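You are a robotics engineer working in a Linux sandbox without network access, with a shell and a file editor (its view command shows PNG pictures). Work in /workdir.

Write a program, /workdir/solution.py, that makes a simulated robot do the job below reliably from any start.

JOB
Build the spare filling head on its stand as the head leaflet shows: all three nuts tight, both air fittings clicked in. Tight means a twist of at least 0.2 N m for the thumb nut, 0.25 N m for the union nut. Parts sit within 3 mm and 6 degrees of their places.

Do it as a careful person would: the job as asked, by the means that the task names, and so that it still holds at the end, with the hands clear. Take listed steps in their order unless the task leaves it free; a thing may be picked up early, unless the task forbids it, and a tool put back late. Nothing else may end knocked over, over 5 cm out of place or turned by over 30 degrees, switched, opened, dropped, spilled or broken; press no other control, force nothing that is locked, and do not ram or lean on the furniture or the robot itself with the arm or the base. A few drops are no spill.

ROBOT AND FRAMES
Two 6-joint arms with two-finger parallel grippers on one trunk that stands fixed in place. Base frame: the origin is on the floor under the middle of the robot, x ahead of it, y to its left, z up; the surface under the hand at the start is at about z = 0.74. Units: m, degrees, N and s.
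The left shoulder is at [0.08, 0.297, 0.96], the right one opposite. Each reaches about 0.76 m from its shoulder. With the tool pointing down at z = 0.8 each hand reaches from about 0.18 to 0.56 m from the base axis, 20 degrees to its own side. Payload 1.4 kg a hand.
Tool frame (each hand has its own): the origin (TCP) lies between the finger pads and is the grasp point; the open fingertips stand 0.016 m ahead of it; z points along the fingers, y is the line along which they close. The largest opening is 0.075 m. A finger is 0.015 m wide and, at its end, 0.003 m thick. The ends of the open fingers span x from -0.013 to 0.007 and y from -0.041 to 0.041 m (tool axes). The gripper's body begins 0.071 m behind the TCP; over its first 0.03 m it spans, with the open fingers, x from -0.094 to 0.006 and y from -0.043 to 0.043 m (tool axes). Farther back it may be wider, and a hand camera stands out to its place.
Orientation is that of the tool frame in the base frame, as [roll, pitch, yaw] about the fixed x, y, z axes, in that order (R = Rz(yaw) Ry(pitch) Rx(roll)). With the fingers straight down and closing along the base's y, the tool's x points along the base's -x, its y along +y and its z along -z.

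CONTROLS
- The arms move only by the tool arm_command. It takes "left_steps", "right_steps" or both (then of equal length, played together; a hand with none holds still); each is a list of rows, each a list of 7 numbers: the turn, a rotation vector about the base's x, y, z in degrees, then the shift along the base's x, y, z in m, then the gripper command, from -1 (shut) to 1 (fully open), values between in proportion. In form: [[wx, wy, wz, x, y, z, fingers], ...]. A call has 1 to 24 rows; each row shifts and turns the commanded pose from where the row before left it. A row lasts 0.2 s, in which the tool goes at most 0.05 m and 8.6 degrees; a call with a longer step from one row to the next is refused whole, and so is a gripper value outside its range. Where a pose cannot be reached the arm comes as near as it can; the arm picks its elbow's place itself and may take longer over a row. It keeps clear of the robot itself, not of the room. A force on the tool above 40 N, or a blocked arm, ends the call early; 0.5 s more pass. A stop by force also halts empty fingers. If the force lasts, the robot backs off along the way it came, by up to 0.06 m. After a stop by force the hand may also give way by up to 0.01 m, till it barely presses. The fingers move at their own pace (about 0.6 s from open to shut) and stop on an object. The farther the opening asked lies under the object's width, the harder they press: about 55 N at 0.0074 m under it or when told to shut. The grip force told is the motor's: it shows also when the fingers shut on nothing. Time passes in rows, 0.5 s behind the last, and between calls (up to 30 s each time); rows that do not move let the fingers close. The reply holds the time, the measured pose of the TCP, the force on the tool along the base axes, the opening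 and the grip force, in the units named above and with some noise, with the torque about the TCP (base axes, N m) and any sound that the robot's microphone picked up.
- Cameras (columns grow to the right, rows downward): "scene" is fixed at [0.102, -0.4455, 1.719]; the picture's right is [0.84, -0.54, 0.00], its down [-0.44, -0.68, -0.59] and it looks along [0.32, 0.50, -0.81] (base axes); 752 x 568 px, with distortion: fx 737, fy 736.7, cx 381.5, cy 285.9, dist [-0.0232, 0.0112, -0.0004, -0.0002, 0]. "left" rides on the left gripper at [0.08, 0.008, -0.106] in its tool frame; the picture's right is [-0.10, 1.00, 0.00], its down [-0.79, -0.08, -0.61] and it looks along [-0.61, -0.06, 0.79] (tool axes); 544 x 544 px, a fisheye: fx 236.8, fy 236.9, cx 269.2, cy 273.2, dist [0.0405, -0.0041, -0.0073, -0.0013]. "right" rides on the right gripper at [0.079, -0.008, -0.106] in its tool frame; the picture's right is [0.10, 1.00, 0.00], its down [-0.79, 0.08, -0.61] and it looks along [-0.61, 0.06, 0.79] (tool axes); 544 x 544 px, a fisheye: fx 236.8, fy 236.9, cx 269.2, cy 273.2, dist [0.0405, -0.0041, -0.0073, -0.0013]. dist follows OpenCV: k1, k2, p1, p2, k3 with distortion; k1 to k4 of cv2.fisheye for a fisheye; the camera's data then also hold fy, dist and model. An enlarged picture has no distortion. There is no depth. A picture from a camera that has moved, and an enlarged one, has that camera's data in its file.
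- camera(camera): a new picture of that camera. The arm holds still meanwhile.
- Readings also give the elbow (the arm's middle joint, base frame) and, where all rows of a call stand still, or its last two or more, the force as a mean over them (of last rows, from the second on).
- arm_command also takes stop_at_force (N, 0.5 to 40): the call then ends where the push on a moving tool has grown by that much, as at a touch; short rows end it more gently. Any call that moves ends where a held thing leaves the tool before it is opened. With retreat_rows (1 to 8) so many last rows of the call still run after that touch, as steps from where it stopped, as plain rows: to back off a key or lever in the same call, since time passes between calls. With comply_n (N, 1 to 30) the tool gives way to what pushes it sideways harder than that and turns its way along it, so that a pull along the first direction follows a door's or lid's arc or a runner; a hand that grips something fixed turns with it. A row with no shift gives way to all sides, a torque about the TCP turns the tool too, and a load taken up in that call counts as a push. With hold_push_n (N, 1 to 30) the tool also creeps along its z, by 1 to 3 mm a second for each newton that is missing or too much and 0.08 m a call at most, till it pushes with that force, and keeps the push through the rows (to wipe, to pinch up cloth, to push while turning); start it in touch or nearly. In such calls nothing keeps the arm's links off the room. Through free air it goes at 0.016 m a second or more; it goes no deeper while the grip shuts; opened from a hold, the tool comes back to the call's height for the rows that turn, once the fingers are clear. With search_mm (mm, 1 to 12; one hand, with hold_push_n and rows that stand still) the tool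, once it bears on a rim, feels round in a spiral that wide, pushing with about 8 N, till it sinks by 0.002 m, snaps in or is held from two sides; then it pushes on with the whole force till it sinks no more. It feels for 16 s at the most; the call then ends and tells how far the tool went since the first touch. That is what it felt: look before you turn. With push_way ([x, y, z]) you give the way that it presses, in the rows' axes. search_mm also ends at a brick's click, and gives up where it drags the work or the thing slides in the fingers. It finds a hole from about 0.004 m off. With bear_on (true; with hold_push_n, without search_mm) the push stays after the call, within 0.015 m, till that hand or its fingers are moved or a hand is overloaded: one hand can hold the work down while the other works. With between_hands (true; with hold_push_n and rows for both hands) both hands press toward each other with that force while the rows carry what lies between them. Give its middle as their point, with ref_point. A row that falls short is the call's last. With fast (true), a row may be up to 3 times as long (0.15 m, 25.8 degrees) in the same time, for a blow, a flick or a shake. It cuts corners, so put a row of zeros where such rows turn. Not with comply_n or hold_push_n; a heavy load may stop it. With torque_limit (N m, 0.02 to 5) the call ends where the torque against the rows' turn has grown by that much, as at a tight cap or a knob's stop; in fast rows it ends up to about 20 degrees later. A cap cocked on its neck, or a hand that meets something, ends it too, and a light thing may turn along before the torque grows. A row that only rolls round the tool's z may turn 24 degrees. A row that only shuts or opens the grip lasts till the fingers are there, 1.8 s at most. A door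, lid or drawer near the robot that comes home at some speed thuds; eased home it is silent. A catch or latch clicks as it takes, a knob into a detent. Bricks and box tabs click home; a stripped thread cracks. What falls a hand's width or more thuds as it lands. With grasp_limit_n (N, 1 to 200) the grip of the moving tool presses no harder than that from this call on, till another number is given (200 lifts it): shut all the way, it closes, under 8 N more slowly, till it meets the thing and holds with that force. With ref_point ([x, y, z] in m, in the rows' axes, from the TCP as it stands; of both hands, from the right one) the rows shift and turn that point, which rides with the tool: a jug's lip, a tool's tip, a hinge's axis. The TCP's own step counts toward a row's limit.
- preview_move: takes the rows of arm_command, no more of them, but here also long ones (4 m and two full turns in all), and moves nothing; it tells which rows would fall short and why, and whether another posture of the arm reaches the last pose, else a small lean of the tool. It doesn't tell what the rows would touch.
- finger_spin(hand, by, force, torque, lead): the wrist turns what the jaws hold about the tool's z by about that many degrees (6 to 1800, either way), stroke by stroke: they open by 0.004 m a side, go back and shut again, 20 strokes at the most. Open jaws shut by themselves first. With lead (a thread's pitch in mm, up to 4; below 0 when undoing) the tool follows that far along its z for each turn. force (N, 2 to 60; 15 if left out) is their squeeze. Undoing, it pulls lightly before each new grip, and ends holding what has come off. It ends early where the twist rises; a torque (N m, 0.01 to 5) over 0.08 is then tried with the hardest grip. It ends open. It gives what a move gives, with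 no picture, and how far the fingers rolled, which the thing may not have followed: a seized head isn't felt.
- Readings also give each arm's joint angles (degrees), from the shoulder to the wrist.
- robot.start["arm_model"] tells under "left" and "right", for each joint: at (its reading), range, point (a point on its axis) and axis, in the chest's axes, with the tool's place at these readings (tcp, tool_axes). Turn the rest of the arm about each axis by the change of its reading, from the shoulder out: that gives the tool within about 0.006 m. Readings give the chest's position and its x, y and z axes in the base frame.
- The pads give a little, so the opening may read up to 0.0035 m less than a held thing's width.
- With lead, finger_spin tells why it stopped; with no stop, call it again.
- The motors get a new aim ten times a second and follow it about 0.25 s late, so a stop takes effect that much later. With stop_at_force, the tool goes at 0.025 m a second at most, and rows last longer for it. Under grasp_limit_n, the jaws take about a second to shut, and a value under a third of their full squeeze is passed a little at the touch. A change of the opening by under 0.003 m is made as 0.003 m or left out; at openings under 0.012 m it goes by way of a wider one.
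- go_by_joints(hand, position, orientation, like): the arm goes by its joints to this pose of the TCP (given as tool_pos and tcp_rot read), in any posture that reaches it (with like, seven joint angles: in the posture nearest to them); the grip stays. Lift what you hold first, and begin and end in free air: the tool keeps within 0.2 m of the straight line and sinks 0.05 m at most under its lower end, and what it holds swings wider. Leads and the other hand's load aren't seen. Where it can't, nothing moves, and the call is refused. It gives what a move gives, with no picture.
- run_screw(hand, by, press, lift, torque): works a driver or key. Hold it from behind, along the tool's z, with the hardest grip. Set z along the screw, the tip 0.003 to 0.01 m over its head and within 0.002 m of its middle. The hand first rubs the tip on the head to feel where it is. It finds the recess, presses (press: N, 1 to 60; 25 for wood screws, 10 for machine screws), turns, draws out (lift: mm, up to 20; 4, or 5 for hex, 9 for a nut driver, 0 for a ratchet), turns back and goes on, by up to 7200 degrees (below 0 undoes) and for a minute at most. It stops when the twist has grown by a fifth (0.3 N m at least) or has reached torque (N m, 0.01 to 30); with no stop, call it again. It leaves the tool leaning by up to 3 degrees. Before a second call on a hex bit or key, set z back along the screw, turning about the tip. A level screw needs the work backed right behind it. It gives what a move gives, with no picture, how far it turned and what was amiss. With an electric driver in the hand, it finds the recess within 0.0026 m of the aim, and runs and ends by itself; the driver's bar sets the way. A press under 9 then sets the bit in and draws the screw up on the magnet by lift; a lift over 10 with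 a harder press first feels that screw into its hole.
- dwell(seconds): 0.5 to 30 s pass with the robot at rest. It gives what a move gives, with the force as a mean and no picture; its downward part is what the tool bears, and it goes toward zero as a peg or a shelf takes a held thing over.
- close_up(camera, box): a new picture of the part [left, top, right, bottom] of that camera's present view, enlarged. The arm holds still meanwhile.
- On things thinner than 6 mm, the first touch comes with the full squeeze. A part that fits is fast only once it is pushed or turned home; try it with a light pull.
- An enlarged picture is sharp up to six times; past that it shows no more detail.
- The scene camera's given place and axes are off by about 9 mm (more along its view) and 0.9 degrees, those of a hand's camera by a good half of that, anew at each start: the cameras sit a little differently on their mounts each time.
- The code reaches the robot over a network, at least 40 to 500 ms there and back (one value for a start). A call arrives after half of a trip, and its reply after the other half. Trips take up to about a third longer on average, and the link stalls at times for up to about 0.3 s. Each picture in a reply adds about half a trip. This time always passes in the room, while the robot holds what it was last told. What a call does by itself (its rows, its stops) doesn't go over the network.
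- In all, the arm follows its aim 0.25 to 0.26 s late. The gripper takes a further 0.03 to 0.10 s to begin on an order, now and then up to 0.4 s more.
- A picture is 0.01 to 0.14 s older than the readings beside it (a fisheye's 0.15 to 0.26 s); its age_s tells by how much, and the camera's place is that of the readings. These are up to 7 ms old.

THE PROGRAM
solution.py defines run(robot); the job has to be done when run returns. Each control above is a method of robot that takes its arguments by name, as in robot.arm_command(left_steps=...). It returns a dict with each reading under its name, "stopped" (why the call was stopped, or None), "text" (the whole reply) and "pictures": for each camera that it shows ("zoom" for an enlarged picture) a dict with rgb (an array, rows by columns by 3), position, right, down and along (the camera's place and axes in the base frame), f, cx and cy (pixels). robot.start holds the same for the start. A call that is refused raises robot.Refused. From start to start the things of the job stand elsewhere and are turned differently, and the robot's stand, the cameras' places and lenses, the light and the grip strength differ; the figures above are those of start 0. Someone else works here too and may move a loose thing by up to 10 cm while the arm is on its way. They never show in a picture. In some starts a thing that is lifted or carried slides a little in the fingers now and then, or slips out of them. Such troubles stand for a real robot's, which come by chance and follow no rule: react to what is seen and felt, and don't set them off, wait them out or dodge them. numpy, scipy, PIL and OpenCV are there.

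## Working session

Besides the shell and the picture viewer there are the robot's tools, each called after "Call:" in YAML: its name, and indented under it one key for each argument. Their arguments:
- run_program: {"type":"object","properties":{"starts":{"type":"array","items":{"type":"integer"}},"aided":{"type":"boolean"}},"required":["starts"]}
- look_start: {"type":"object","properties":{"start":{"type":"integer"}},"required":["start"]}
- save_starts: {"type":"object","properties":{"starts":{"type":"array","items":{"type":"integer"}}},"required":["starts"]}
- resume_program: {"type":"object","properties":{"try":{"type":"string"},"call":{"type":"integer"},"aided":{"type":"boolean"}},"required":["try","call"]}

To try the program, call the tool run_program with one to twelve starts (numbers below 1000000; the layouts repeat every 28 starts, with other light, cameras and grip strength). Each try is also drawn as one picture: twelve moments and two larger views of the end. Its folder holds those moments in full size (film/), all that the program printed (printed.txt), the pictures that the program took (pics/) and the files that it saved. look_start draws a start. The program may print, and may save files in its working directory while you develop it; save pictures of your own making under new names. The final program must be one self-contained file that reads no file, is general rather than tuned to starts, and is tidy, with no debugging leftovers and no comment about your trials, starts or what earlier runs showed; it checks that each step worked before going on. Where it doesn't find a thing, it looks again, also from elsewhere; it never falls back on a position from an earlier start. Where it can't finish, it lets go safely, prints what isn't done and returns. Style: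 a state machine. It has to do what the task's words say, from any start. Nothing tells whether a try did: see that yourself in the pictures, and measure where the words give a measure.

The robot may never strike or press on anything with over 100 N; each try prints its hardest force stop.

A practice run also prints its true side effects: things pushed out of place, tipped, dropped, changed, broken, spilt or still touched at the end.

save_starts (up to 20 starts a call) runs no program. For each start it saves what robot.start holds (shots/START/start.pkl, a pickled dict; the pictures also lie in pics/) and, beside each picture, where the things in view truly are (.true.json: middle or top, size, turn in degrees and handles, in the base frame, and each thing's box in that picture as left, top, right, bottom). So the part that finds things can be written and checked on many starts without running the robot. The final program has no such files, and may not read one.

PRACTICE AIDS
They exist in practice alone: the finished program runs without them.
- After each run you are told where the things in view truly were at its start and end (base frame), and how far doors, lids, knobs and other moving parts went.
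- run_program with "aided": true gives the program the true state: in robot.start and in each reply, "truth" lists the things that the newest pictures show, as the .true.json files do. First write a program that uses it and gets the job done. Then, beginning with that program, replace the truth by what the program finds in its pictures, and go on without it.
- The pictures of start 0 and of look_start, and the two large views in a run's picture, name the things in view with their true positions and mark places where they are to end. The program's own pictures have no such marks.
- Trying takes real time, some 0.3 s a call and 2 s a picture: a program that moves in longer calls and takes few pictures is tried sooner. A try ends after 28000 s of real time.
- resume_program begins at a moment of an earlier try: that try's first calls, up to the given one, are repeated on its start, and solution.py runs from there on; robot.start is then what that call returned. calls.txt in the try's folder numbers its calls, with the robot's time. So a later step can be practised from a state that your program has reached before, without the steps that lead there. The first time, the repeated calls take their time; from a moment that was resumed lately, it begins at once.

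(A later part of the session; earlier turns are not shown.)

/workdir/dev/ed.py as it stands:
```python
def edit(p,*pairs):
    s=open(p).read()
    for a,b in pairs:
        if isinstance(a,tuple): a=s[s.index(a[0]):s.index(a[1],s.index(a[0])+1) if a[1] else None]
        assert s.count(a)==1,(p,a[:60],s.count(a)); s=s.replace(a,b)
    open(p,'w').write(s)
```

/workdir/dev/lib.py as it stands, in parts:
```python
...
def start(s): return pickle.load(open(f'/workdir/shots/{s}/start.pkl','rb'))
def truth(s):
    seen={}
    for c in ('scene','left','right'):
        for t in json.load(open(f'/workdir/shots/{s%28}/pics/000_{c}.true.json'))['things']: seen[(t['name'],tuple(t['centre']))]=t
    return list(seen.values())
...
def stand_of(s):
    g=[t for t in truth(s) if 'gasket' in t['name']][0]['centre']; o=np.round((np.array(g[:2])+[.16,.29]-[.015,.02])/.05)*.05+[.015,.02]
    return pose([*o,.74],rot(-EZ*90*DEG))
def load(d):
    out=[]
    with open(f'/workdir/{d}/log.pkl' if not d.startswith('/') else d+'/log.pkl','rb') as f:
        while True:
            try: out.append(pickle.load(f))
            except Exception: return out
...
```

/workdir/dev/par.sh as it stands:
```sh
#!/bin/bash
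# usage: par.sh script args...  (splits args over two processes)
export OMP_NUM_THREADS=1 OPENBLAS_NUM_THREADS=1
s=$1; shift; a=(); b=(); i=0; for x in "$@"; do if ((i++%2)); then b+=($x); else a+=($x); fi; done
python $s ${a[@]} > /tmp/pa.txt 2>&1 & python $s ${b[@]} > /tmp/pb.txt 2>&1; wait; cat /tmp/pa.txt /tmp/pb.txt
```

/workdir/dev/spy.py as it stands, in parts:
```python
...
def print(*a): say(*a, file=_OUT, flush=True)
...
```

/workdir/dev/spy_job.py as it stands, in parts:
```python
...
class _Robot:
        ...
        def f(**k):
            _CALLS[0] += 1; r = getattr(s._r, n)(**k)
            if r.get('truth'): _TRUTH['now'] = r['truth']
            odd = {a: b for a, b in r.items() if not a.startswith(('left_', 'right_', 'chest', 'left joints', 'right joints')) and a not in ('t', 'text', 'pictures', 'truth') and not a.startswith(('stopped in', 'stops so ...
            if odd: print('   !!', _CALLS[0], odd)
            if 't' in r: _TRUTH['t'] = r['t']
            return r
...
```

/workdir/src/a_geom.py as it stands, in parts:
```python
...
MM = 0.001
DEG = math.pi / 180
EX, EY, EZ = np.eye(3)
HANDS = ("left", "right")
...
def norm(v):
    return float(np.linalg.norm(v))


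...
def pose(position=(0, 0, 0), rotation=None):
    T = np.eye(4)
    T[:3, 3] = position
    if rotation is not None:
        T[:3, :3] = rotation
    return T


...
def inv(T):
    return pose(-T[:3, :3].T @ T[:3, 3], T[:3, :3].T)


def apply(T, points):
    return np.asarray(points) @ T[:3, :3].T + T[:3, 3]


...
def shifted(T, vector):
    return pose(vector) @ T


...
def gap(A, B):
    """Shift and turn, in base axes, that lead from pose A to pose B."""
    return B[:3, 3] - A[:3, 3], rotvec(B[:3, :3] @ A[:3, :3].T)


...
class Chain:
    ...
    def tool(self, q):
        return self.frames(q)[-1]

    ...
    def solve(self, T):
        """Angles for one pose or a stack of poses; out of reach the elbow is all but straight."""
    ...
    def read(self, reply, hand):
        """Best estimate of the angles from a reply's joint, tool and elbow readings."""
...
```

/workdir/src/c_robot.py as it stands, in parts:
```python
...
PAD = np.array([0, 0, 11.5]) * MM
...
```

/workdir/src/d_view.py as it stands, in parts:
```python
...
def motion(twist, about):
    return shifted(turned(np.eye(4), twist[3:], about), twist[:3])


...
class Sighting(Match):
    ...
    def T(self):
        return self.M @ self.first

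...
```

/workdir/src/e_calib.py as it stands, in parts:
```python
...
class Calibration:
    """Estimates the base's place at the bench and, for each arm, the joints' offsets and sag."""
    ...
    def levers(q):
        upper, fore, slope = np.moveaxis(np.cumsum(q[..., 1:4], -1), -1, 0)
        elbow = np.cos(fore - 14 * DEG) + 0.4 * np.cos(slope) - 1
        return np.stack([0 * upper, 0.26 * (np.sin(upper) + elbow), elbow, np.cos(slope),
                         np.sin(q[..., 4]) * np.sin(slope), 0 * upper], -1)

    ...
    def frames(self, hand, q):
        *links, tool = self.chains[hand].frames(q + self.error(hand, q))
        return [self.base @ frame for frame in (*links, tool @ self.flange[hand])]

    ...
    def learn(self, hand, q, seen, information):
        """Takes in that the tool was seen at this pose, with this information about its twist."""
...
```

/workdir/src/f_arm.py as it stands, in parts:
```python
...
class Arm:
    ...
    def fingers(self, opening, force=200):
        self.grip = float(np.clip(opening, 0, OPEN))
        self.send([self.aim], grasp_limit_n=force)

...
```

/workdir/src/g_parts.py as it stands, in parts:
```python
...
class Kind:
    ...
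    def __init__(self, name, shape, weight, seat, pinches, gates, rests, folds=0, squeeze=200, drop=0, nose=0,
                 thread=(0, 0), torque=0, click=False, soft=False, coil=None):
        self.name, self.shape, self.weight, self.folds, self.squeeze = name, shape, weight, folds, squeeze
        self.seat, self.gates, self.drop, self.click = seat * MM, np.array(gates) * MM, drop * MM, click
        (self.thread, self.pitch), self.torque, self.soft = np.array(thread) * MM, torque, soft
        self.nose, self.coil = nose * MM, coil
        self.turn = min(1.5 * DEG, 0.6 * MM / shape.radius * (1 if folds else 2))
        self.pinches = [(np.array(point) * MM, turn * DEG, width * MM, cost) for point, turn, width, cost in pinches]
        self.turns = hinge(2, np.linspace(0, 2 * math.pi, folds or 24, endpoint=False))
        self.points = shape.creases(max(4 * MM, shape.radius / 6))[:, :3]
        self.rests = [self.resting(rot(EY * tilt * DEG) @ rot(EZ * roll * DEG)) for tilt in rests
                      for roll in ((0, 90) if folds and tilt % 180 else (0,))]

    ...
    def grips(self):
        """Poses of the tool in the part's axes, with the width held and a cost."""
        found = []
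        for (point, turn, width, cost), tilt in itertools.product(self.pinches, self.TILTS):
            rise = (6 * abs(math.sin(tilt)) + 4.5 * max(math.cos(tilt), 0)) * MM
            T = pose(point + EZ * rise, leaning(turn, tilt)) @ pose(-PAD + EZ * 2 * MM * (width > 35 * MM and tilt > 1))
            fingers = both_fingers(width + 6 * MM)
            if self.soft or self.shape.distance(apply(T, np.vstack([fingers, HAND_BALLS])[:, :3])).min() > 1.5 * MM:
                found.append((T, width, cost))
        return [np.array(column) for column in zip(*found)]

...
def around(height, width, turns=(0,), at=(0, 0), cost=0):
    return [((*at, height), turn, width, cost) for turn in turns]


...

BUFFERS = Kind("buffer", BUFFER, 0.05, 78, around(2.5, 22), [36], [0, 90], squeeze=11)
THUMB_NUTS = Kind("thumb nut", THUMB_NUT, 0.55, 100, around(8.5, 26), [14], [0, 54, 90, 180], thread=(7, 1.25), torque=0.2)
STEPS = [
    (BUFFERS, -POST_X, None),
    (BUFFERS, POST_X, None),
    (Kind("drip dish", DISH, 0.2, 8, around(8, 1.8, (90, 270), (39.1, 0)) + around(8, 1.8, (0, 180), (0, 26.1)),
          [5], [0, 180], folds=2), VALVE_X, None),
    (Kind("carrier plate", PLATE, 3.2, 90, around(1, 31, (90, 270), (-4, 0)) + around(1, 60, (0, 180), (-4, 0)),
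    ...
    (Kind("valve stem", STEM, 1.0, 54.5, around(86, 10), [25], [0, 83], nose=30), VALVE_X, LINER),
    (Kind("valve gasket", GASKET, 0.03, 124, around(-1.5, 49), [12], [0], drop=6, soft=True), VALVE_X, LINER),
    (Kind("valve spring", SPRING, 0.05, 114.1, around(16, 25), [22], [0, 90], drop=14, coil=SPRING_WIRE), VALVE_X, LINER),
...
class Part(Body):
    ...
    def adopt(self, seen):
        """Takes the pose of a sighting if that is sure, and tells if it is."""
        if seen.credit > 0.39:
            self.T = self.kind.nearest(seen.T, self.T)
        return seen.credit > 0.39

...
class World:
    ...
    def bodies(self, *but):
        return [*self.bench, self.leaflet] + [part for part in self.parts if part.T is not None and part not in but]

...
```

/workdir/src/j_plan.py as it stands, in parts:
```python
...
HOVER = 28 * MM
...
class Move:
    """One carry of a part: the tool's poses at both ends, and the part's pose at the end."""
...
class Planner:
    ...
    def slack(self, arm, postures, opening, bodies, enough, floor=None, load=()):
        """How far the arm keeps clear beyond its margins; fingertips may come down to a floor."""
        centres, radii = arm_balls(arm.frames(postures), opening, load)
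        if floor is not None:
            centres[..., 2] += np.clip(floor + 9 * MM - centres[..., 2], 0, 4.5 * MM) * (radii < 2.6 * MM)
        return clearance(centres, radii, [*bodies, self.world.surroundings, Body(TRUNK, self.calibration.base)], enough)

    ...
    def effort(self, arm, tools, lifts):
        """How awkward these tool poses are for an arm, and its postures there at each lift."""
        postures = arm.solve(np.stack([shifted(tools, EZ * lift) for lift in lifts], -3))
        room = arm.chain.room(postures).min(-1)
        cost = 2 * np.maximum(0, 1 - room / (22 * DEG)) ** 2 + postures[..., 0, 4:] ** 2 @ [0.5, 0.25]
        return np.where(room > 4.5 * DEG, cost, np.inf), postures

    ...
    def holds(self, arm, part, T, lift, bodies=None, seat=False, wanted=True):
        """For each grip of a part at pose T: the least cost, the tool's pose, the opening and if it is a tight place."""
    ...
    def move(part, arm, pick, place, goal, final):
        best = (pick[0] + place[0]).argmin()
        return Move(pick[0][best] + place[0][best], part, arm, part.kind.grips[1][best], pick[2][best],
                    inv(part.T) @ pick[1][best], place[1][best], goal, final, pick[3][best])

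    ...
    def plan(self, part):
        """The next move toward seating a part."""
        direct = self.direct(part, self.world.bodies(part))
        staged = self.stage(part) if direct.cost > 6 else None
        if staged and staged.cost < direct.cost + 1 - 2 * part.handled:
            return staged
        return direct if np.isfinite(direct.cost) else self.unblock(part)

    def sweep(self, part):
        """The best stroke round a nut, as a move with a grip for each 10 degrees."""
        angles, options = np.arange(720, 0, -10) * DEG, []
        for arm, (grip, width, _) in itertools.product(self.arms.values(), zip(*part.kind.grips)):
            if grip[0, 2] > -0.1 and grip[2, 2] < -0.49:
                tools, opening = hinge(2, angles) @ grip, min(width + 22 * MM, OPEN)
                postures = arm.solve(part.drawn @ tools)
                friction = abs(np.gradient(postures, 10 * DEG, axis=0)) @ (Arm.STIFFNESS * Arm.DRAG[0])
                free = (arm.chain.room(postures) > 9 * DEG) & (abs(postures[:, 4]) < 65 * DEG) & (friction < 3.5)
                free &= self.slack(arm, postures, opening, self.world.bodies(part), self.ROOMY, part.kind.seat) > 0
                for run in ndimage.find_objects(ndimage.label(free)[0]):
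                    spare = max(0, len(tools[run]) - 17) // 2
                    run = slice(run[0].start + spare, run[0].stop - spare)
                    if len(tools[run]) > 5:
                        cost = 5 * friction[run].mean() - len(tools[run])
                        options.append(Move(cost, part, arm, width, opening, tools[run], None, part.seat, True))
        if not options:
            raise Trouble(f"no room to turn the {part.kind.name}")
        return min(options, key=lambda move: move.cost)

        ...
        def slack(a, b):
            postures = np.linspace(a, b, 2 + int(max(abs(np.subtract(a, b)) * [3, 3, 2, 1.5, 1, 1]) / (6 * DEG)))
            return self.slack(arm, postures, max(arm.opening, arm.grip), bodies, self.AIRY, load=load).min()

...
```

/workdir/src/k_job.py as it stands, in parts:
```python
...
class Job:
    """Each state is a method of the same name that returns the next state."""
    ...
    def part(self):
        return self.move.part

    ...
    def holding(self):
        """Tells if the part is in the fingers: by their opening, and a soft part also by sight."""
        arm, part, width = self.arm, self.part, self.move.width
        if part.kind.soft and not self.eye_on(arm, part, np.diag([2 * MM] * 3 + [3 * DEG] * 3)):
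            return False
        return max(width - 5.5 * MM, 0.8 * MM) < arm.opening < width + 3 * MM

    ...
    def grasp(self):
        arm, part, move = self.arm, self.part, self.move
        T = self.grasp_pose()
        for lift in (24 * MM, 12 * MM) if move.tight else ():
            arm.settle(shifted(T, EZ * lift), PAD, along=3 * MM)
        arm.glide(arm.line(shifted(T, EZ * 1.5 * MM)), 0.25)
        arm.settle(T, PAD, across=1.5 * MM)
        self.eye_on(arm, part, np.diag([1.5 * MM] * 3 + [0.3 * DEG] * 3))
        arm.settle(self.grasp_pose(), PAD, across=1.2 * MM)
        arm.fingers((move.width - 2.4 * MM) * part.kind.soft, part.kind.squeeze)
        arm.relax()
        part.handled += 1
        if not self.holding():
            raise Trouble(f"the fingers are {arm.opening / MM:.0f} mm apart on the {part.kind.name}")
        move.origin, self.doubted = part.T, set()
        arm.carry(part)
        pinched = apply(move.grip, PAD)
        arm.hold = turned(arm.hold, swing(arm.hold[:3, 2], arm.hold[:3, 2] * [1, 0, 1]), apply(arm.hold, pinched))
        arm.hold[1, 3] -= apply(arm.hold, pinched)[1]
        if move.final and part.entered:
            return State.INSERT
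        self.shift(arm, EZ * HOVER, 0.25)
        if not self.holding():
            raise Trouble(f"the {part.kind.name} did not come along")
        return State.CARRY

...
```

```bash
cd /workdir; awk '/^class Chain/,0' src/a_geom.py; cat > dev/t.py <<'E'
exec(open('/workdir/dev/lib.py').read())
def items(r):
    with open(f'/workdir/runs/{r}/log.pkl','rb') as f:
        while True:
            try: yield pickle.load(f)
            except Exception: return
R=[]
for r in glob.glob('runs/024_*'):
  for it in items(r[5:]):
    if it[0]=='send': h=it[2]; R.append([np.degrees(it[6][2]),norm(it[7][h+'_wrist_force'])])
R=np.array(R)
for a in range(-75,-20,5):
    m=(R[:,0]>=a)&(R[:,0]<a+5)
    if m.any(): print(a,m.sum(),R[m,1].mean().round(1),R[m,1].max().round(1))
E
python dev/t.py
```

```text
class Chain:
    """Closed-form kinematics of one arm.

    The angles are swivel, shoulder, elbow, wrist pitch, wrist yaw and roll,
    in radians; all are zero with the upper arm upright and the tool ahead.
    """
    SHOULDER, UPPER, FORE = 0.020, 0.264, (0.245, 0.060)
    WRIST, HAND, OFF_AXIS = 0.074, 0.1663, 0.044
    TOOL = pose((HAND, 0, -OFF_AXIS), [[0, 0, 1], [0, 1, 0], [-1, 0, 0]])
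    MOTORS = [0, 1, 3, 4, 5, 6]
    MIDDLE = np.array([0, 0, 90, 0, 90, 0])

    def __init__(self, start, hand):
        model = start["arm_model"][hand]
        side = -1 if hand == "left" else 1
        self.sign = np.array([side, 1, 1, 1, -side, side])
        self.foot = np.array([*model["point"][0][:2], round(start["chest position"][2], 2)])
        ends = self.angles(np.array(model["range"]).T)
        self.low, self.high = ends.min(0), ends.max(0)

    def angles(self, reading):
        return (np.asarray(reading)[..., self.MOTORS] - self.MIDDLE) * self.sign * DEG

    def frames(self, q):
        """Poses of the upper arm, the forearm, the wrist and the tool, for one posture or a stack."""
        upper = hinge(2, q[..., 0], self.foot) @ hinge(1, q[..., 1], EX * self.SHOULDER)
        fore = upper @ hinge(1, q[..., 2], EZ * self.UPPER)
        wrist = fore @ hinge(1, q[..., 3], (self.FORE[0], 0, self.FORE[1]))
        return upper, fore, wrist, wrist @ hinge(2, q[..., 4], EX * self.WRIST) @ hinge(0, q[..., 5]) @ self.TOOL

    def tool(self, q):
        return self.frames(q)[-1]

    def links(self, q):
        """Tool pose, a point on each joint's axis, and the axes."""
        upper, fore, wrist, T = self.frames(q)
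        middle = apply(wrist, EX * self.WRIST)
        points = np.array([self.foot, upper[:3, 3], fore[:3, 3], wrist[:3, 3], middle, middle])
        return T, points, np.array([EZ, upper[:3, 1], upper[:3, 1], upper[:3, 1], wrist[:3, 2], T[:3, 2]])

    def jacobian(self, q):
        T, points, axes = self.links(q)
        return np.vstack([np.cross(axes, T[:3, 3] - points).T, axes.T])

    def room(self, q):
        """The angle left to the joints' ends and to a straight elbow."""
        bend = q[..., 2] + math.atan2(*self.FORE)
        return np.minimum(np.minimum(q - self.low, self.high - q).min(-1), bend - 12 * DEG)

    def solve(self, T):
        """Angles for one pose or a stack of poses; out of reach the elbow is all but straight."""
        T = np.asarray(T)
        x, y, z, p = (T[..., :3, i] for i in range(4))
        w = p - z * self.HAND - x * self.OFF_AXIS - self.foot
        swivel = np.arctan2(w[..., 1], w[..., 0])
        c, s = np.cos(swivel), np.sin(swivel)
        yaw = np.arcsin(np.clip(c * z[..., 1] - s * z[..., 0], -1, 1))
        slope = np.arctan2(-z[..., 2], c * z[..., 0] + s * z[..., 1])
        up = np.stack([c * np.sin(slope), s * np.sin(slope), np.cos(slope)], -1)
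        roll = np.arctan2((y * up).sum(-1), -(x * up).sum(-1))
        out = np.hypot(w[..., 0], w[..., 1]) - self.SHOULDER - self.WRIST * np.cos(slope)
        rise = w[..., 2] + self.WRIST * np.sin(slope)
        fore = math.hypot(*self.FORE)
        cosine = (out ** 2 + rise ** 2 - self.UPPER ** 2 - fore ** 2) / (2 * self.UPPER * fore)
        bend = np.arccos(np.clip(cosine, -1, math.cos(11 * DEG)))
        shoulder = np.arctan2(out, rise) - np.arctan2(fore * np.sin(bend), self.UPPER + fore * np.cos(bend))
        elbow = bend - math.atan2(*self.FORE)
        return np.stack([swivel, shoulder, elbow, slope - shoulder - elbow, yaw, roll], -1)

    def read(self, reply, hand):
        """Best estimate of the angles from a reply's joint, tool and elbow readings."""
        q = self.angles(reply[hand + "_joint angles"])
        R = Rotation.from_euler("xyz", reply[hand + "_tcp_rot"], degrees=True).as_matrix()
        T, points, axes = self.links(q)
        elbow = np.cross(axes, points[2] - points).T * [1, 1, 0, 0, 0, 0]
        A = np.vstack([self.jacobian(q), elbow, np.eye(6)])
        b = np.concatenate([*gap(T, pose(reply[hand + "_tool_pos"], R)),
                            reply[hand + "_elbow"] - points[2], np.zeros(6)])
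        weight = 1 / np.repeat([0.1 * MM, 0.05 * DEG, 0.3 * MM, 0.04 * DEG], [3, 3, 3, 6])
        return q + np.linalg.lstsq(A * weight[:, None], b * weight, rcond=None)[0]
-65 12 5.1 8.4
-60 102 6.2 19.6
-55 106 5.1 11.7
-50 148 4.5 11.0
-45 89 4.4 10.4
-40 358 4.0 10.5
-35 405 3.4 10.8
-30 266 3.3 9.1
-25 165 2.6 9.5
```

```bash
cd /workdir; cat > dev/ck.py <<'E'
exec(open('/workdir/dev/lib.py').read())
def items(r):
    with open(f'/workdir/runs/{r}/log.pkl','rb') as f:
        while True:
            try: yield pickle.load(f)
            except Exception: return
class _R: pass
def restore(run, call):
    name, d, tr = pickle.load(open(f'/workdir/runs/{run}/ck/{call}.pkl', 'rb')); robot=_R()
    robot.start = pickle.load(open(f'/workdir/runs/{run}/start.pkl', 'rb')); job = Job(robot); P = job.world.parts
    vars(job).update(d['job']); vars(job.calibration).update(d['cal']); job.eyes.mounts, job.eyes.scene = d['eyes']; job.world.leaflet.T = d['leaflet']
    for p, v in zip(P, d['parts']): vars(p).update(v)
    for h, (v, i) in d['arms'].items(): vars(job.arms[h]).update(v); job.arms[h].part = None if i is None else P[i]
    if d['move']: job.move = Move(**{**d['move'], 'part': P[d['move']['part']], 'arm': job.arms[d['move']['arm']]})
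    job.truth=tr
    return job
E
cat > dev/t.py <<'E'
exec(open('/workdir/dev/ck.py').read())
j=restore('024_start5',228); p=j.world.parts[2]; P=j.planner; a=j.arms['right']
print(p.T, a.foot, norm(p.middle-a.foot))
tools,_=P.tools(p,p.T,[0]); cost,post=P.effort(a,tools,np.array([0,.01,.028]))
room=a.chain.room(post).min(-1)/DEG
for i in np.argsort(-room.max(1))[:6]:
    k=room[i].argmax(); print(i,room[i,k].round(1),np.degrees(np.arccos(-tools[i,k,2,2])).round(),np.degrees(post[i,k,0]).round(), P.slack(a,post[i,k],12*MM,j.world.bodies(p),8*MM,0)/MM)
print(P.holds(a,p,p.T,HOVER,j.world.bodies(p))[0].round(1))
E
python dev/t.py
```

```text
[[-0.98  0.2   0.    0.35]
 [-0.2  -0.98  0.    0.24]
 [ 0.    0.    1.   -0.  ]
 [ 0.    0.    0.    1.  ]] [ 0.42 -0.47  0.  ] 0.719562634849045
24 36.5 80.0 [  8.  81. -28. -40.   2.  -1.] [-70.77 -60.77 -42.77]
23 31.0 70.0 [  8.  78. -33. -21.   2.  -2.] [-43.96 -33.96 -16.16]
25 30.8 90.0 [  8.  87. -29. -54.   3.  -0.] [-95.82 -85.82 -67.82]
9 30.5 80.0 [  0.  84. -34. -36.  10.  -2.] [-70.77 -60.77 -42.77]
10 28.2 90.0 [ -0.  90. -35. -51.  11.  -0.] [-95.82 -85.82 -67.82]
8 24.1 70.0 [  0.  82. -40. -17.  10.  -4.] [-43.96 -33.96 -16.16]
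[inf inf inf inf inf inf inf inf inf inf inf inf inf inf inf inf inf inf inf inf inf inf inf inf inf inf inf inf inf inf inf inf inf inf inf inf inf inf inf inf inf inf inf inf inf inf inf inf inf inf inf inf inf inf
 inf inf inf inf inf inf inf inf]
```

```bash
cd /workdir; cat > dev/t.py <<'E'
exec(open('/workdir/dev/ck.py').read())
j=restore('024_start5',228); p=j.world.parts[2]; P=j.planner; a=j.arms['right']
print(a.chain.foot, j.calibration.base[:3,3], np.degrees(a.chain.low), np.degrees(a.chain.high))
tools,_=P.tools(p,p.T,[0]); cost,post=P.effort(a,tools,np.array([0,.01,.028]))
room=a.chain.room(post).min(-1)/DEG
for i in np.argsort(-room.max(1))[:22]:
    k=room[i].argmax(); t=np.degrees(np.arccos(-tools[i,k,2,2])).round()
    if t<65: print(i,room[i,k].round(1),t,np.degrees(post[i,k,0]).round(), P.slack(a,post[i,k],12*MM,j.world.bodies(p),8*MM,0)/MM, gap(a.frames(post[i,k,0])[-1],tools[i,k])[0]/MM)
print(j.calibration.__dict__.keys())
E
python dev/t.py; cat src/e_calib.py; python - <<'E'
exec(open('/workdir/dev/lib.py').read())
for s in range(20):
    d=sorted(((min(np.hypot(t['centre'][0]-.06,t['centre'][1]-y) for y in (-.297,.297)),t['name']) for t in truth(s) if any(k[0].name==t['name'] for k in STEPS)),reverse=True)[:3]
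    print(s,[(round(a,3),b) for a,b in d])
E
```

```text
[ 0.06 -0.3   0.96] [ 0.12 -0.52 -0.74] [-148.  -88.  -88.  -88.  -88. -118.] [173. 118.  85.  88.  88. 118.]
22 16.0 60.0 [  8.  81. -48.   1.   2.  -2.] [-16.4  -6.4   8. ] [-0.    0.02  0.04]
7 3.7 60.0 [  1.  87. -61.   8.   8.  -6.] [-16.4  -6.4   8. ] [-0.    0.02  0.04]
29 -0.7 55.0 [  8.  87. -65.  17.   2.  -2.] [-2.37  7.6   8.  ] [-0.17  1.22 -0.02]
14 -0.7 55.0 [  1.  87. -65.  17.   8.  -7.] [-1.89  7.88  8.  ] [-0.07 11.44 -0.5 ]
21 -0.7 50.0 [  9.  86. -65.  23.   1.  -3.] [7.03 8.   8.  ] [-2.31 16.87 -0.28]
6 -0.7 50.0 [  1.  85. -65.  24.   7.  -7.] [7.03 8.   8.  ] [-0.26 27.11 -0.44]
28 -0.7 45.0 [  9.  84. -65.  30.   1.  -3.] [7.03 8.   8.  ] [-4.74 34.2   0.27]
13 -0.7 45.0 [  1.  84. -65.  30.   6.  -8.] [7.03 8.   8.  ] [-0.6  44.44  0.36]
20 -0.7 40.0 [  9.  83. -65.  36.   1.  -3.] [7.03 8.   8.  ] [-7.4  52.9   1.51]
5 -0.7 40.0 [  2.  83. -65.  37.   5.  -8.] [7.03 8.   8.  ] [-1.1  63.13  1.79]
27 -0.7 35.0 [  9.  82. -65.  42.   1.  -3.] [6.87 8.   8.  ] [-10.26  72.69   3.28]
12 -0.7 35.0 [  2.  82. -65.  42.   4.  -9.] [6.86 8.   8.  ] [-1.77 82.89  3.68]
19 -0.7 30.0 [  9.  81. -65.  48.   0.  -3.] [5.16 8.   8.  ] [-13.3   93.32   5.37]
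4 -0.7 30.0 [  2.  81. -65.  48.   4.  -9.] [4.69 8.   8.  ] [ -2.62 103.48   5.84]
dict_keys(['chains', 'first_base', 'sightings', 'covariance', 'state', 'base', 'offsets', 'sag', 'flange'])


# --------------------------------------------------------------------------
# Where the arms truly are, learnt from every picture of the bench
# --------------------------------------------------------------------------

def carry(offset):
    """Turns a twist about a point into the same twist about that point plus offset."""
    A = np.eye(6)
    A[:3, 3:] = np.cross(np.eye(3), offset).T
    return A


def root(covariance):
    """Twists, one a row, that span this covariance."""
    values, vectors = np.linalg.eigh(covariance)
    return (vectors * np.sqrt(np.maximum(values, 0))).T


class Calibration:
    """Estimates the base's place at the bench and, for each arm, the joints' offsets and sag."""
    BASE = [20 * MM, 20 * MM, 1.5 * MM, 1.5 * DEG]
    ARM = [*np.array([0.8, 1, 2, 3, 3, 3.5, 0, 1.5, 1, 0.5, 0.5, 0]) * DEG, *[MM] * 3, *[0.4 * DEG] * 3]
    PRIOR = np.array(BASE + ARM + ARM)
    SCATTER = np.diag([0.6 * MM] * 3 + [0.15 * DEG] * 3) ** 2

    def __init__(self, chains, base):
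        self.chains = chains
        self.begin(base)

    def begin(self, base):
        self.first_base, self.sightings, self.covariance = base, [], np.eye(len(self.PRIOR))
        self.adopt(np.zeros(len(self.PRIOR)))

    def adopt(self, state):
        self.state, values = state, state * self.PRIOR
        self.base = pose(values[:3], rot(EZ * values[3])) @ self.first_base
        arms = dict(zip(HANDS, values[4:].reshape(2, 3, 6)))
        self.offsets = {hand: arm[0] for hand, arm in arms.items()}
        self.sag = {hand: arm[1] for hand, arm in arms.items()}
        self.flange = {hand: motion(arm[2], np.zeros(3)) for hand, arm in arms.items()}

    @staticmethod
    def levers(q):
        upper, fore, slope = np.moveaxis(np.cumsum(q[..., 1:4], -1), -1, 0)
        elbow = np.cos(fore - 14 * DEG) + 0.4 * np.cos(slope) - 1
        return np.stack([0 * upper, 0.26 * (np.sin(upper) + elbow), elbow, np.cos(slope),
                         np.sin(q[..., 4]) * np.sin(slope), 0 * upper], -1)

    def error(self, hand, q):
        return self.offsets[hand] + self.sag[hand] * self.levers(q)

    def frames(self, hand, q):
        *links, tool = self.chains[hand].frames(q + self.error(hand, q))
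        return [self.base @ frame for frame in (*links, tool @ self.flange[hand])]

    def jacobian(self, hand, q):
        J = self.chains[hand].jacobian(q + self.error(hand, q))
        return np.vstack([self.base[:3, :3] @ J[:3], self.base[:3, :3] @ J[3:]])

    def solve(self, hand, T):
        true = self.chains[hand].solve(inv(self.base) @ T @ inv(self.flange[hand]))
        return true - self.error(hand, true - self.offsets[hand])

    def rates(self, hand, q):
        """The tool's pose, and how it moves with the state."""
        T, J = self.frames(hand, q)[-1], self.jacobian(hand, q)
        arm = np.hstack([J, J * self.levers(q), np.kron(np.eye(2), T[:3, :3])])
        arms = [arm * (side == hand) for side in HANDS]
        return T, np.hstack([carry(T[:3, 3])[:, [0, 1, 2, 5]], *arms]) * self.PRIOR

    def doubt(self, hand, q):
        """Covariance of the tool's pose."""
        A = self.rates(hand, q)[1]
        return A @ self.covariance @ A.T + self.SCATTER

    def learn(self, hand, q, seen, information):
        """Takes in that the tool was seen at this pose, with this information about its twist."""
        covariance = np.linalg.inv(information + np.eye(6)) + self.SCATTER
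        self.sightings = self.sightings[:20] + self.sightings[20:][-50:]
        self.sightings.append((hand, q, seen, root(np.linalg.inv(covariance))))
        for turn in range(3 if len(self.sightings) < 20 else 1):
            normal, pull = np.eye(len(self.state)), -self.state
            for side, angles, tool, whiten in self.sightings:
                T, A = self.rates(side, angles)
                A, miss = whiten @ A, whiten @ np.concatenate(gap(T, tool))
                expected = np.eye(6) + (turn == 0) * A @ self.covariance @ A.T
                trust = 1 / (1 + miss @ np.linalg.solve(expected, miss) / 20)
                normal, pull = normal + trust * A.T @ A, pull + trust * A.T @ miss
            self.covariance = np.linalg.inv(normal)
            self.adopt(self.state + self.covariance @ pull)
0 [(np.float64(0.563), 'union nut'), (np.float64(0.54), 'cap gripper'), (np.float64(0.536), 'drip dish')]
1 [(np.float64(0.61), 'drip dish'), (np.float64(0.533), 'thumb nut'), (np.float64(0.509), 'valve body')]
2 [(np.float64(0.562), 'buffer'), (np.float64(0.549), 'valve spring'), (np.float64(0.547), 'valve body')]
3 [(np.float64(0.594), 'nozzle liner'), (np.float64(0.552), 'valve stem'), (np.float64(0.527), 'air cylinder')]
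4 [(np.float64(0.622), 'air cylinder'), (np.float64(0.568), 'cap gripper'), (np.float64(0.533), 'photo eye')]
5 [(np.float64(0.698), 'drip dish'), (np.float64(0.687), 'nozzle liner'), (np.float64(0.579), 'blue air fitting')]
6 [(np.float64(0.63), 'valve body'), (np.float64(0.607), 'buffer'), (np.float64(0.577), 'photo eye')]
7 [(np.float64(0.57), 'thumb nut'), (np.float64(0.535), 'valve body'), (np.float64(0.508), 'cap gripper')]
8 [(np.float64(0.592), 'blue air fitting'), (np.float64(0.554), 'union nut'), (np.float64(0.502), 'valve body')]
9 [(np.float64(0.601), 'valve body'), (np.float64(0.576), 'buffer'), (np.float64(0.563), 'valve stem')]
10 [(np.float64(0.677), 'cap gripper'), (np.float64(0.582), 'valve stem'), (np.float64(0.578), 'photo eye')]
11 [(np.float64(0.587), 'drip dish'), (np.float64(0.575), 'nozzle liner'), (np.float64(0.551), 'air cylinder')]
12 [(np.float64(0.609), 'cap gripper'), (np.float64(0.548), 'valve spring'), (np.float64(0.521), 'air cylinder')]
13 [(np.float64(0.64), 'nozzle liner'), (np.float64(0.606), 'drip dish'), (np.float64(0.55), 'buffer')]
14 [(np.float64(0.636), 'union nut'), (np.float64(0.598), 'cap gripper'), (np.float64(0.574), 'valve body')]
15 [(np.float64(0.654), 'valve spring'), (np.float64(0.585), 'cap gripper'), (np.float64(0.582), 'drip dish')]
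16 [(np.float64(0.66), 'buffer'), (np.float64(0.594), 'valve body'), (np.float64(0.548), 'nozzle liner')]
17 [(np.float64(0.52), 'cap gripper'), (np.float64(0.5), 'thumb nut'), (np.float64(0.494), 'buffer')]
18 [(np.float64(0.562), 'valve stem'), (np.float64(0.539), 'nozzle liner'), (np.float64(0.528), 'thumb nut')]
19 [(np.float64(0.683), 'nozzle liner'), (np.float64(0.68), 'valve body'), (np.float64(0.59), 'cap gripper')]
```

```bash
cd /workdir; cat > dev/t.py <<'E'
exec(open('/workdir/dev/ck.py').read())
for s in (0,1,5,7,11,16):
    r=f'024_start{s}'; cks=sorted(int(f[:-4]) for f in os.listdir(f'runs/{r}/ck'))
    W=inv(stand_of(s))
    for c in (cks[2],cks[-1]):
        j=restore(r,c); cal=j.calibration; S=list(cal.sightings)
        for yaw in (1.5,0.15):
            Calibration.PRIOR[3]=yaw*DEG
            c2=Calibration(cal.chains,cal.first_base); c2.sightings=S[:-1]
            st=cal.state.copy(); st[3]=0; c2.adopt(st)
            for k in range(8):
                c2.sightings=S[:-1]; h,q,seen,wh=S[-1]; c2.learn(h,q,seen,wh.T@wh)
            res=np.array([np.concatenate(gap(c2.frames(h,q)[-1],seen)) for h,q,seen,wh in S]); chi=np.median([norm(wh@x)**2 for (h,q,seen,wh),x in zip(S,res)])
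            d,w=gap(W,c2.base)
            print(s,c,len(S),yaw,'base',(d/MM).round(1),(w[2]/DEG).round(2),'chi %.1f'%chi,*[(c2.offsets[h]/DEG).round(1) for h in HANDS],*[(c2.sag[h][1:4]/DEG).round(1) for h in HANDS])
E
python dev/t.py | sed -e 's/  */ /g; s/\[ /[/g'
```

```text
0 96 18 1.5 base [-0.6 -6.5 1. ] 1.18 chi 4.6 [-0.4 -0.7 0.7 -3.5 -2.3 1.9] [-1.4 -0.7 1.4 -1.2 0.1 0.7] [1.1 0. 0.3] [1. -0.7 0.6]
0 96 18 0.15 base [-0.9 -6.9 1.1] 0.73 chi 5.8 [-0. -1.1 1.1 -3.6 -2.3 1.8] [-1.1 -0.2 0.9 -1.1 0.1 0.5] [1.7 -0.2 0.3] [0.4 -0.3 0.5]
0 1518 71 1.5 base [-1.2 -5.9 -1.5] 1.24 chi 5.7 [-0.5 -0.8 0.4 -3.2 -2.6 1.8] [-1.5 -1.4 1.6 -1.1 0.1 0.7] [2. -0.3 0.3] [0.9 -0.1 0.7]
0 1518 71 0.15 base [-1.4 -6.1 -1.3] 1.09 chi 6.5 [-0.4 -0.9 0.5 -3.2 -2.5 1.8] [-1.4 -1.2 1.4 -1.2 0.1 0.6] [2.2 -0.3 0.4] [0.7 -0. 0.7]
1 91 18 1.5 base [-1.5 -9.2 -0.4] -0.61 chi 5.0 [-0.1 -0.2 0.1 -1.5 2. -2. ] [0.2 -0.7 0.8 -3.4 0.8 -5.5] [0.1 0.2 0.2] [1. -0.1 0.6]
1 91 18 0.15 base [-1.4 -9.1 -0.5] -0.38 chi 5.5 [-0.3 0. -0.2 -1.4 2. -2. ] [0.1 -1. 1. -3.4 0.8 -5.4] [-0.2 0.4 0.2] [1.3 -0.3 0.6]
1 1472 71 1.5 base [-0.9 -7.9 -1.3] -0.66 chi 9.4 [0.2 -0.6 0.4 -1.3 1.8 -2. ] [0.3 -1.1 0.8 -3.3 1.1 -5.4] [2.6 -0.3 0.4] [1.6 -0.2 0.6]
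1 1472 71 0.15 base [-0.9 -7.8 -1.4] -0.58 chi 9.1 [0.1 -0.6 0.3 -1.3 1.8 -2. ] [0.2 -1.2 0.8 -3.2 1.1 -5.3] [2.5 -0.3 0.4] [1.8 -0.3 0.6]
5 91 18 1.5 base [-1.3 -10.3 -0.5] -1.77 chi 4.4 [2.1 0.1 0.1 -0.2 -0.6 2.9] [1.2 -0.2 -0.3 -4.4 1.1 0.7] [0.2 0.3 0.2] [1.3 -0.3 0.4]
5 91 18 0.15 base [-0.9 -11.4 -0.7] -0.96 chi 6.0 [1.4 1.2 -1.3 0. -0.5 3. ] [0.6 -0.8 0.3 -4.4 1.1 0.9] [-1.4 1. 0. ] [2.1 -0.7 0.5]
5 713 71 1.5 base [-1.2 -9.1 -1.7] -1.81 chi 8.2 [2.1 -0.3 0.5 -0.3 -0.8 2.8] [1.2 -0.7 0.3 -4.8 1.3 0.8] [0.1 -0.1 0.3] [1.5 -1.9 1.3]
5 713 71 0.15 base [-1. -9.1 -1.8] -1.58 chi 8.5 [1.9 -0. 0.2 -0.3 -0.8 2.8] [1. -1. 0.6 -4.8 1.3 0.9] [-0.3 -0.1 0.3] [1.8 -2. 1.3]
7 95 18 1.5 base [1. -3.4 0.5] 0.43 chi 6.0 [-0.3 -0.4 0.5 -1.6 0.1 0.6] [-1.3 -0.6 1.2 -1. 2. -0.4] [0.9 -0.2 0.3] [1.6 -0.3 0.5]
7 95 18 0.15 base [0.8 -3.5 0.6] 0.27 chi 6.5 [-0.2 -0.6 0.7 -1.7 0.1 0.5] [-1.2 -0.5 1. -1. 2. -0.5] [1.1 -0.3 0.3] [1.4 -0.2 0.5]
7 1246 71 1.5 base [1.2 -2.9 -0.5] 0.43 chi 10.5 [-0.3 -0.5 0.4 -1.4 -0.1 0.6] [-1.5 -0.8 0.7 -0.9 2.2 -0.4] [0.8 -0.3 0.5] [3. -0.2 0.6]
7 1246 71 0.15 base [1.1 -2.9 -0.5] 0.38 chi 10.4 [-0.2 -0.6 0.4 -1.4 -0.1 0.6] [-1.5 -0.7 0.7 -0.9 2.2 -0.4] [0.9 -0.3 0.5] [2.9 -0.2 0.6]
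11 96 18 1.5 base [-3.3 9.1 -1.7] -0.97 chi 6.6 [0.8 -0.2 0.5 2.9 -0.6 0.4] [1. -0.6 0.6 0.6 -0.4 -3.2] [0.4 0.1 0.2] [1.3 -0.2 0.7]
11 96 18 0.15 base [-3. 9.3 -2. ] -0.58 chi 7.1 [0.5 0.2 0. 3.1 -0.6 0.4] [0.8 -0.9 1. 0.6 -0.4 -3.1] [-0.1 0.4 0.1] [1.8 -0.4 0.7]
11 1525 71 1.5 base [-3.1 9.7 -2.9] -1.09 chi 8.5 [1.1 -0.5 0.5 3.3 -0.7 0.4] [1. -0.8 0.7 0.5 -0.4 -3.1] [2.4 -0.5 0.5] [1.5 -1.7 1.4]
11 1525 71 0.15 base [-3. 9.9 -2.9] -0.96 chi 8.0 [1. -0.4 0.5 3.3 -0.8 0.4] [1. -1. 0.9 0.5 -0.3 -3.1] [2.3 -0.5 0.5] [1.6 -1.8 1.5]
16 93 18 1.5 base [-1.2 3.4 -1.5] 0.48 chi 6.1 [-0. -0.4 0.4 0.1 -1.8 3.6] [-0.3 -0.4 0.5 0.9 -1. -2.4] [0.5 0.4 0.3] [0.8 -0.3 0.6]
16 93 18 0.15 base [-1.4 3.5 -1.4] 0.28 chi 6.2 [0.2 -0.7 0.7 0. -1.8 3.6] [-0.1 -0.2 0.3 0.9 -1. -2.4] [0.8 0.2 0.4] [0.5 -0.2 0.6]
16 1385 71 1.5 base [-0.9 4.4 -3.9] 0.5 chi 7.8 [-0. -0.8 0.3 0.5 -2. 3.5] [-0.4 -0.8 0.3 1.2 -0.7 -2.3] [1.1 0.1 0.4] [1.7 -0.2 0.7]
16 1385 71 0.15 base [-0.9 4.4 -3.8] 0.43 chi 7.8 [0. -0.9 0.4 0.4 -2. 3.5] [-0.3 -0.7 0.2 1.2 -0.8 -2.3] [1.2 0. 0.4] [1.6 -0.1 0.7]
```

```bash
cd /workdir; cat > dev/t.py <<'E'
exec(open('/workdir/dev/ck.py').read())
from scipy.optimize import least_squares
for s in map(int,sys.argv[1:]):
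    r=f'024_start{s}'; cks=sorted(int(f[:-4]) for f in os.listdir(f'runs/{r}/ck'))
    W=inv(stand_of(s)); S={}
    for c in cks[2::8]:
        name,d,tr=pickle.load(open(f'runs/{r}/ck/{c}.pkl','rb'))
        for x in d['cal']['sightings']: S[(x[0],tuple(np.round(x[1]/DEG/3)))]=x
    j=restore(r,cks[2]); S=list(S.values())
    for h in HANDS:
        ch=j.calibration.chains[h]; Q=np.array([x[1] for x in S if x[0]==h]); seen=np.array([x[2] for x in S if x[0]==h]); wh=np.array([x[3] for x in S if x[0]==h])
        L=Calibration.levers(Q); line=''
        for mode in 'ABC':
            prior=np.array([*np.array([0.8,1,2,3,3,3.5,0,1.5,1,.5,.5,0])*DEG,*[MM]*3,*[.4*DEG]*3,*np.array([2,2,2] if mode!='B' else [15,15,15])*MM,*np.array([3,3,3] if mode=='C' else [0,0,0])*DEG])
            def res(x):
                v=x*prior; q=Q+v[:6]+v[6:12]*L; T=ch.tool(q)
                if mode=='C': T[:,:3,:3]=ch.tool(q+np.r_[0,0,0,v[21:24]])[:,:3,:3]
                T=pose(v[18:21])@W@T@motion(v[12:18],np.zeros(3))
                e=np.hstack([seen[:,:3,3]-T[:,:3,3],Rotation.from_matrix(seen[:,:3,:3]@T[:,:3,:3].swapaxes(1,2)).as_rotvec()])
                res.e=e
                return np.r_[np.einsum('nij,nj->ni',wh,e).ravel(),x]
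            o=least_squares(res,np.zeros(24),loss='cauchy',f_scale=3); v=o.x*prior; res(o.x)
            print(s,h[0],mode,len(Q),'cost %.0f'%o.cost,'med %.2fmm'%(np.median(np.linalg.norm(res.e[:,:3],axis=1))/MM),(v[:6]/DEG).round(1),(v[7:11]/DEG).round(1),(v[12:15]/MM).round(1),(v[18:21]/MM).round(1),(v[21:]/DEG).round(1))
E
dev/par.sh dev/t.py 0 1 5 11 | sed -e 's/  */ /g; s/\[ /[/g'
```

```text
0 l A 49 cost 120 med 0.85mm [0.6 -0.8 0.4 -3.2 -2.5 1.7] [2.2 -0.1 0.4 -0.1] [0.5 0.1 -0.3] [-3.2 -11.9 0.4] [0. 0. 0.]
0 l B 49 cost 112 med 0.84mm [0.6 -0.8 0.4 -3.2 -2.5 1.7] [2.2 -0. 0.4 -0.1] [0.5 0. -0.2] [-3.3 -12. 0.5] [0. 0. 0.]
0 l C 49 cost 117 med 0.81mm [0.7 -0.8 0.4 -3.1 -2.9 1.8] [2.1 -0. 0.4 -0.1] [0.4 0.2 -0.3] [-3.5 -11.9 0.4] [-0.1 0.4 0. ]
0 r A 33 cost 157 med 1.49mm [-0.3 -0.9 0.9 -0.8 0.3 0.6] [2.3 0.2 0.8 -0.8] [0.6 1. -0.1] [-0.1 0.5 -0.2] [0. 0. 0.]
0 r B 33 cost 157 med 1.49mm [-0.3 -0.9 0.9 -0.8 0.3 0.6] [2.4 0.2 0.8 -0.8] [0.5 1.1 -0.2] [-0.1 0.6 -0.2] [0. 0. 0.]
0 r C 33 cost 152 med 1.47mm [-0.4 -0.9 0.9 -1. 1.1 1.1] [2.4 0.2 0.8 -0.8] [1.1 0.3 0.3] [1.2 0.7 0.1] [0.3 -0.8 -0.7]
5 l A 22 cost 99 med 0.88mm [0.4 -0.6 0.8 -0.3 -0.8 3. ] [1. -0.2 0.4 -0.9] [-0.7 -0.2 -0.8] [1.7 1.4 -1.1] [0. 0. 0.]
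5 l B 22 cost 99 med 0.87mm [0.4 -0.6 0.8 -0.3 -0.8 3. ] [1. -0.2 0.4 -0.9] [-0.8 -0.2 -1. ] [1.8 1.5 -1.6] [0. 0. 0.]
5 l C 22 cost 94 med 0.77mm [0.7 -0.7 0.9 -0.6 -1.7 2.9] [1.2 -0.1 0.5 -1.1] [-0.6 0.2 -0.5] [1.2 1.1 -1.1] [0.3 0.9 0.4]
5 r A 21 cost 86 med 0.92mm [-0.8 -0.7 0.4 -4.9 1.4 0.5] [2.1 -0. 0.6 0.3] [-1.3 1.4 -0.2] [-0.5 -19.1 0.8] [0. 0. 0.]
5 r B 21 cost 75 med 0.92mm [-0.8 -0.6 0.5 -5. 1.4 0.4] [2.1 0. 0.6 0.3] [-1.3 1.4 -0.1] [-0.6 -19.2 1.3] [0. 0. 0.]
5 r C 21 cost 82 med 0.97mm [-0.9 -0.8 0.5 -5.1 2. 1.5] [2.3 -0. 0.6 0.3] [-0.8 0.3 -0.2] [0.3 -19. 0.4] [0.4 -0.7 -1.2]
1 l A 56 cost 182 med 0.98mm [-0.6 -0.8 0.8 -1.6 2. -2. ] [2.4 -0.2 0.4 -0.5] [-0.4 0.2 -1.9] [0.7 -3.2 -0.5] [0. 0. 0.]
1 l B 56 cost 181 med 0.97mm [-0.6 -0.8 0.8 -1.5 2. -2. ] [2.4 -0.2 0.4 -0.5] [-0.4 0.2 -1.9] [0.8 -3.3 -0.7] [0. 0. 0.]
1 l C 56 cost 178 med 0.96mm [-0.4 -0.8 0.9 -1.7 1.5 -1.4] [2.4 -0.1 0.4 -0.5] [-0.4 -0. -1.7] [0.3 -3.5 -0.5] [0.1 0.6 -0.5]
1 r A 30 cost 142 med 1.29mm [-0.5 -0.9 0.9 -3.4 1. -5.7] [1.9 -0. 0.5 0.3] [-0.3 0.6 -1.7] [-2.3 -11.2 -0.3] [0. 0. 0.]
1 r B 30 cost 135 med 1.32mm [-0.5 -0.9 0.9 -3.4 1. -5.7] [1.9 -0. 0.5 0.3] [-0.4 0.6 -1.7] [-2.4 -11.3 -0.3] [0. 0. 0.]
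1 r C 30 cost 137 med 1.36mm [-0.6 -0.8 0.9 -3.4 1.7 -5.1] [1.6 0. 0.5 0.3] [-0.2 -0.3 -1.4] [-1.6 -10.9 -0.1] [-0.1 -0.8 -0.9]
11 l A 49 cost 244 med 1.33mm [0.1 -0.5 0.5 3.5 -0.8 0.4] [2.4 -0.1 0.4 0.2] [-0.2 -0.4 -0.1] [-1.8 16.3 -3. ] [0. 0. 0.]
11 l B 49 cost 233 med 1.33mm [0.1 -0.6 0.4 3.5 -0.8 0.4] [2.4 -0.1 0.4 0.2] [-0.2 -0.5 -0.4] [-1.9 16.4 -3.6] [0. 0. 0.]
11 l C 49 cost 239 med 1.33mm [0.1 -0.3 0.3 3.8 -1.1 0. ] [2.1 -0.1 0.4 0.2] [-0.5 -0. -0.3] [-2. 16.4 -3. ] [-0.4 0.3 0.5]
11 r A 35 cost 144 med 1.22mm [-0.1 -0.6 0.4 0.6 -0.6 -3.4] [2.1 -0.5 1. -0.1] [0.3 1.2 -0.3] [-3.3 4. -1.6] [0. 0. 0.]
11 r B 35 cost 141 med 1.20mm [-0.1 -0.7 0.5 0.7 -0.6 -3.4] [2.3 -0.6 1. -0.1] [0.2 1.2 -0.6] [-3.5 4.3 -2.3] [0. 0. 0.]
11 r C 35 cost 140 med 1.20mm [-0.2 -0.7 0.6 0.3 -0.6 -1.8] [2.3 -0.4 0.9 -0.1] [0.7 0.1 -0.2] [-3.1 3.7 -1.9] [0.4 0. -1.8]
```

```bash
cd /workdir; python - <<'E'
exec(open('/workdir/dev/ed.py').read())
edit('src/a_geom.py',("bend - 12 * DEG","bend - 15 * DEG"),("math.cos(11 * DEG)","math.cos(16 * DEG)"))
edit('src/e_calib.py',("[0.8, 1, 2, 3, 3, 3.5, 0, 1.5, 1, 0.5, 0.5, 0]","[1.6, 0.4, 0.5, 3, 3, 3.5, 0, 0.4, 0.4, 0.4, 0.5, 0]"),
("    PRIOR = np.array","    USUAL = np.array([[0, -0.75, 0.6, 0, 0, 0], [0, 2.2, -0.1, 0.5, 0, 0], [0] * 6]) * DEG\n    PRIOR = np.array"),
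("values[4:].reshape(2, 3, 6)","self.USUAL + values[4:].reshape(2, 3, 6)"))
edit('src/g_parts.py',("click=False, soft=False","click=False, hoop=False"),("self.torque, self.soft = np.array(thread) * MM, torque, soft","self.torque, self.hoop = np.array(thread) * MM, torque, hoop"),
("if self.soft or","if self.hoop or"),
("around(-1.5, 49), [12], [0], drop=6, soft=True)","around(1.3, 3.4, (0, 180), (0, 22.7)), [12], [0], drop=10.7, hoop=True)"),
("""around(8, 1.8, (90, 270), (39.1, 0)) + around(8, 1.8, (0, 180), (0, 26.1)),
          [5]""","DISH_PINCHES, [5]"),
("BUFFERS = Kind","""DISH_PINCHES = [pinch for aside in (0, -1, 1) for turns, at in (((90, 270), (39.1, 13 * aside)), ((0, 180), (26 * aside, 26.1)))
                for pinch in around(8 + 3 * abs(aside), 1.8, turns, at, 3 * abs(aside))]
BUFFERS = Kind"""))
edit('src/k_job.py',(('        """Tells if the part is in the fingers: by','        return max(width - 5.5'),'''        """Tells by the fingers' opening if the part is between them."""
        arm, width = self.arm, self.move.width
'''),("arm.fingers((move.width - 2.4 * MM) * part.kind.soft, part.kind.squeeze)","arm.fingers(0, part.kind.squeeze)"))
edit('src/j_plan.py',("                free &= self.slack(arm, postures, opening","                free &= arm.chain.room(arm.solve(shifted(part.drawn, EZ * HOVER) @ tools)) > 3 * DEG\n                free &= self.slack(arm, postures, opening"))
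E
grep -n -A5 "def holding" src/k_job.py
cat > dev/t.py <<'E'
exec(open('/workdir/dev/ck.py').read())
j=restore('024_start5',228); p=j.world.parts[2]; P=j.planner; a=j.arms['right']
t=time.time(); m=P.plan(p); print(len(p.kind.grips[0]), m and (m.cost,m.final,m.goal[:3,3],apply(m.grip,PAD)/MM,np.degrees(a.solve(p.T@m.grip))),time.time()-t)
for s,c in ((0,848),(7,1065),(11,1006),(16,792),(1,879)):
    cks=[int(f[:-4]) for f in os.listdir(f'runs/024_start{s}/ck')]; j=restore(f'024_start{s}',min(cks,key=lambda x:abs(x-c))); p=j.world.parts[9]
    m=j.planner.plan(p); print(s,m.cost,m.final,m.arm.hand,m.opening,m.tight,np.degrees(m.arm.solve(m.place)))
    for p in j.world.parts[6:]: p.T=None
    for p in j.world.parts[4:6]:
        m=j.planner.sweep(p); print('  sweep',m.arm.hand,len(m.grip),np.degrees(np.arccos(-m.grip[0,2,2])))
E
python dev/t.py
```

```text
230:    def holding(self):
231-        """Tells by the fingers' opening if the part is between them."""
232-        arm, width = self.arm, self.move.width
233-        return max(width - 5.5 * MM, 0.8 * MM) < arm.opening < width + 3 * MM
234-
235-    def grasp_pose(self):
180 (np.float64(11.966785398893915), False, array([ 0.21, -0.08,  0.  ]), array([39.1, 13. , 18.5]), array([  8.39,  79.16, -48.95,   8.71,   1.63,  -2.38])) 1.0428600311279297
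0 1.165814945429725 True left 0.021400000000000002 False [-30.69  42.44 -21.55  45.3   17.09 -28.28]
  sweep left 18 10.000000000000012
  sweep right 10 29.999999999999993
7 1.5517489587721238 True right 0.021400000000000002 False [ 38.85  39.46 -16.91  37.37  -6.25   7.46]
  sweep left 18 10.000000000000012
  sweep right 18 10.000000000000012
11 1.113205713298865 True left 0.021400000000000002 False [-18.44  26.41   3.54  25.84   2.38  -3.32]
  sweep left 18 10.000000000000012
  sweep left 16 20.00000000000001
16 1.3758133289671588 True left 0.021400000000000002 False [-30.81  45.72 -25.48  33.75   1.97  -3.97]
  sweep left 13 20.00000000000001
  sweep right 10 35.00000000000002
1 1.1573252019504423 True left 0.021400000000000002 False [-29.95  34.5  -10.64  47.1   -1.93   1.5 ]
  sweep left 18 10.000000000000012
  sweep left 16 20.00000000000001
```

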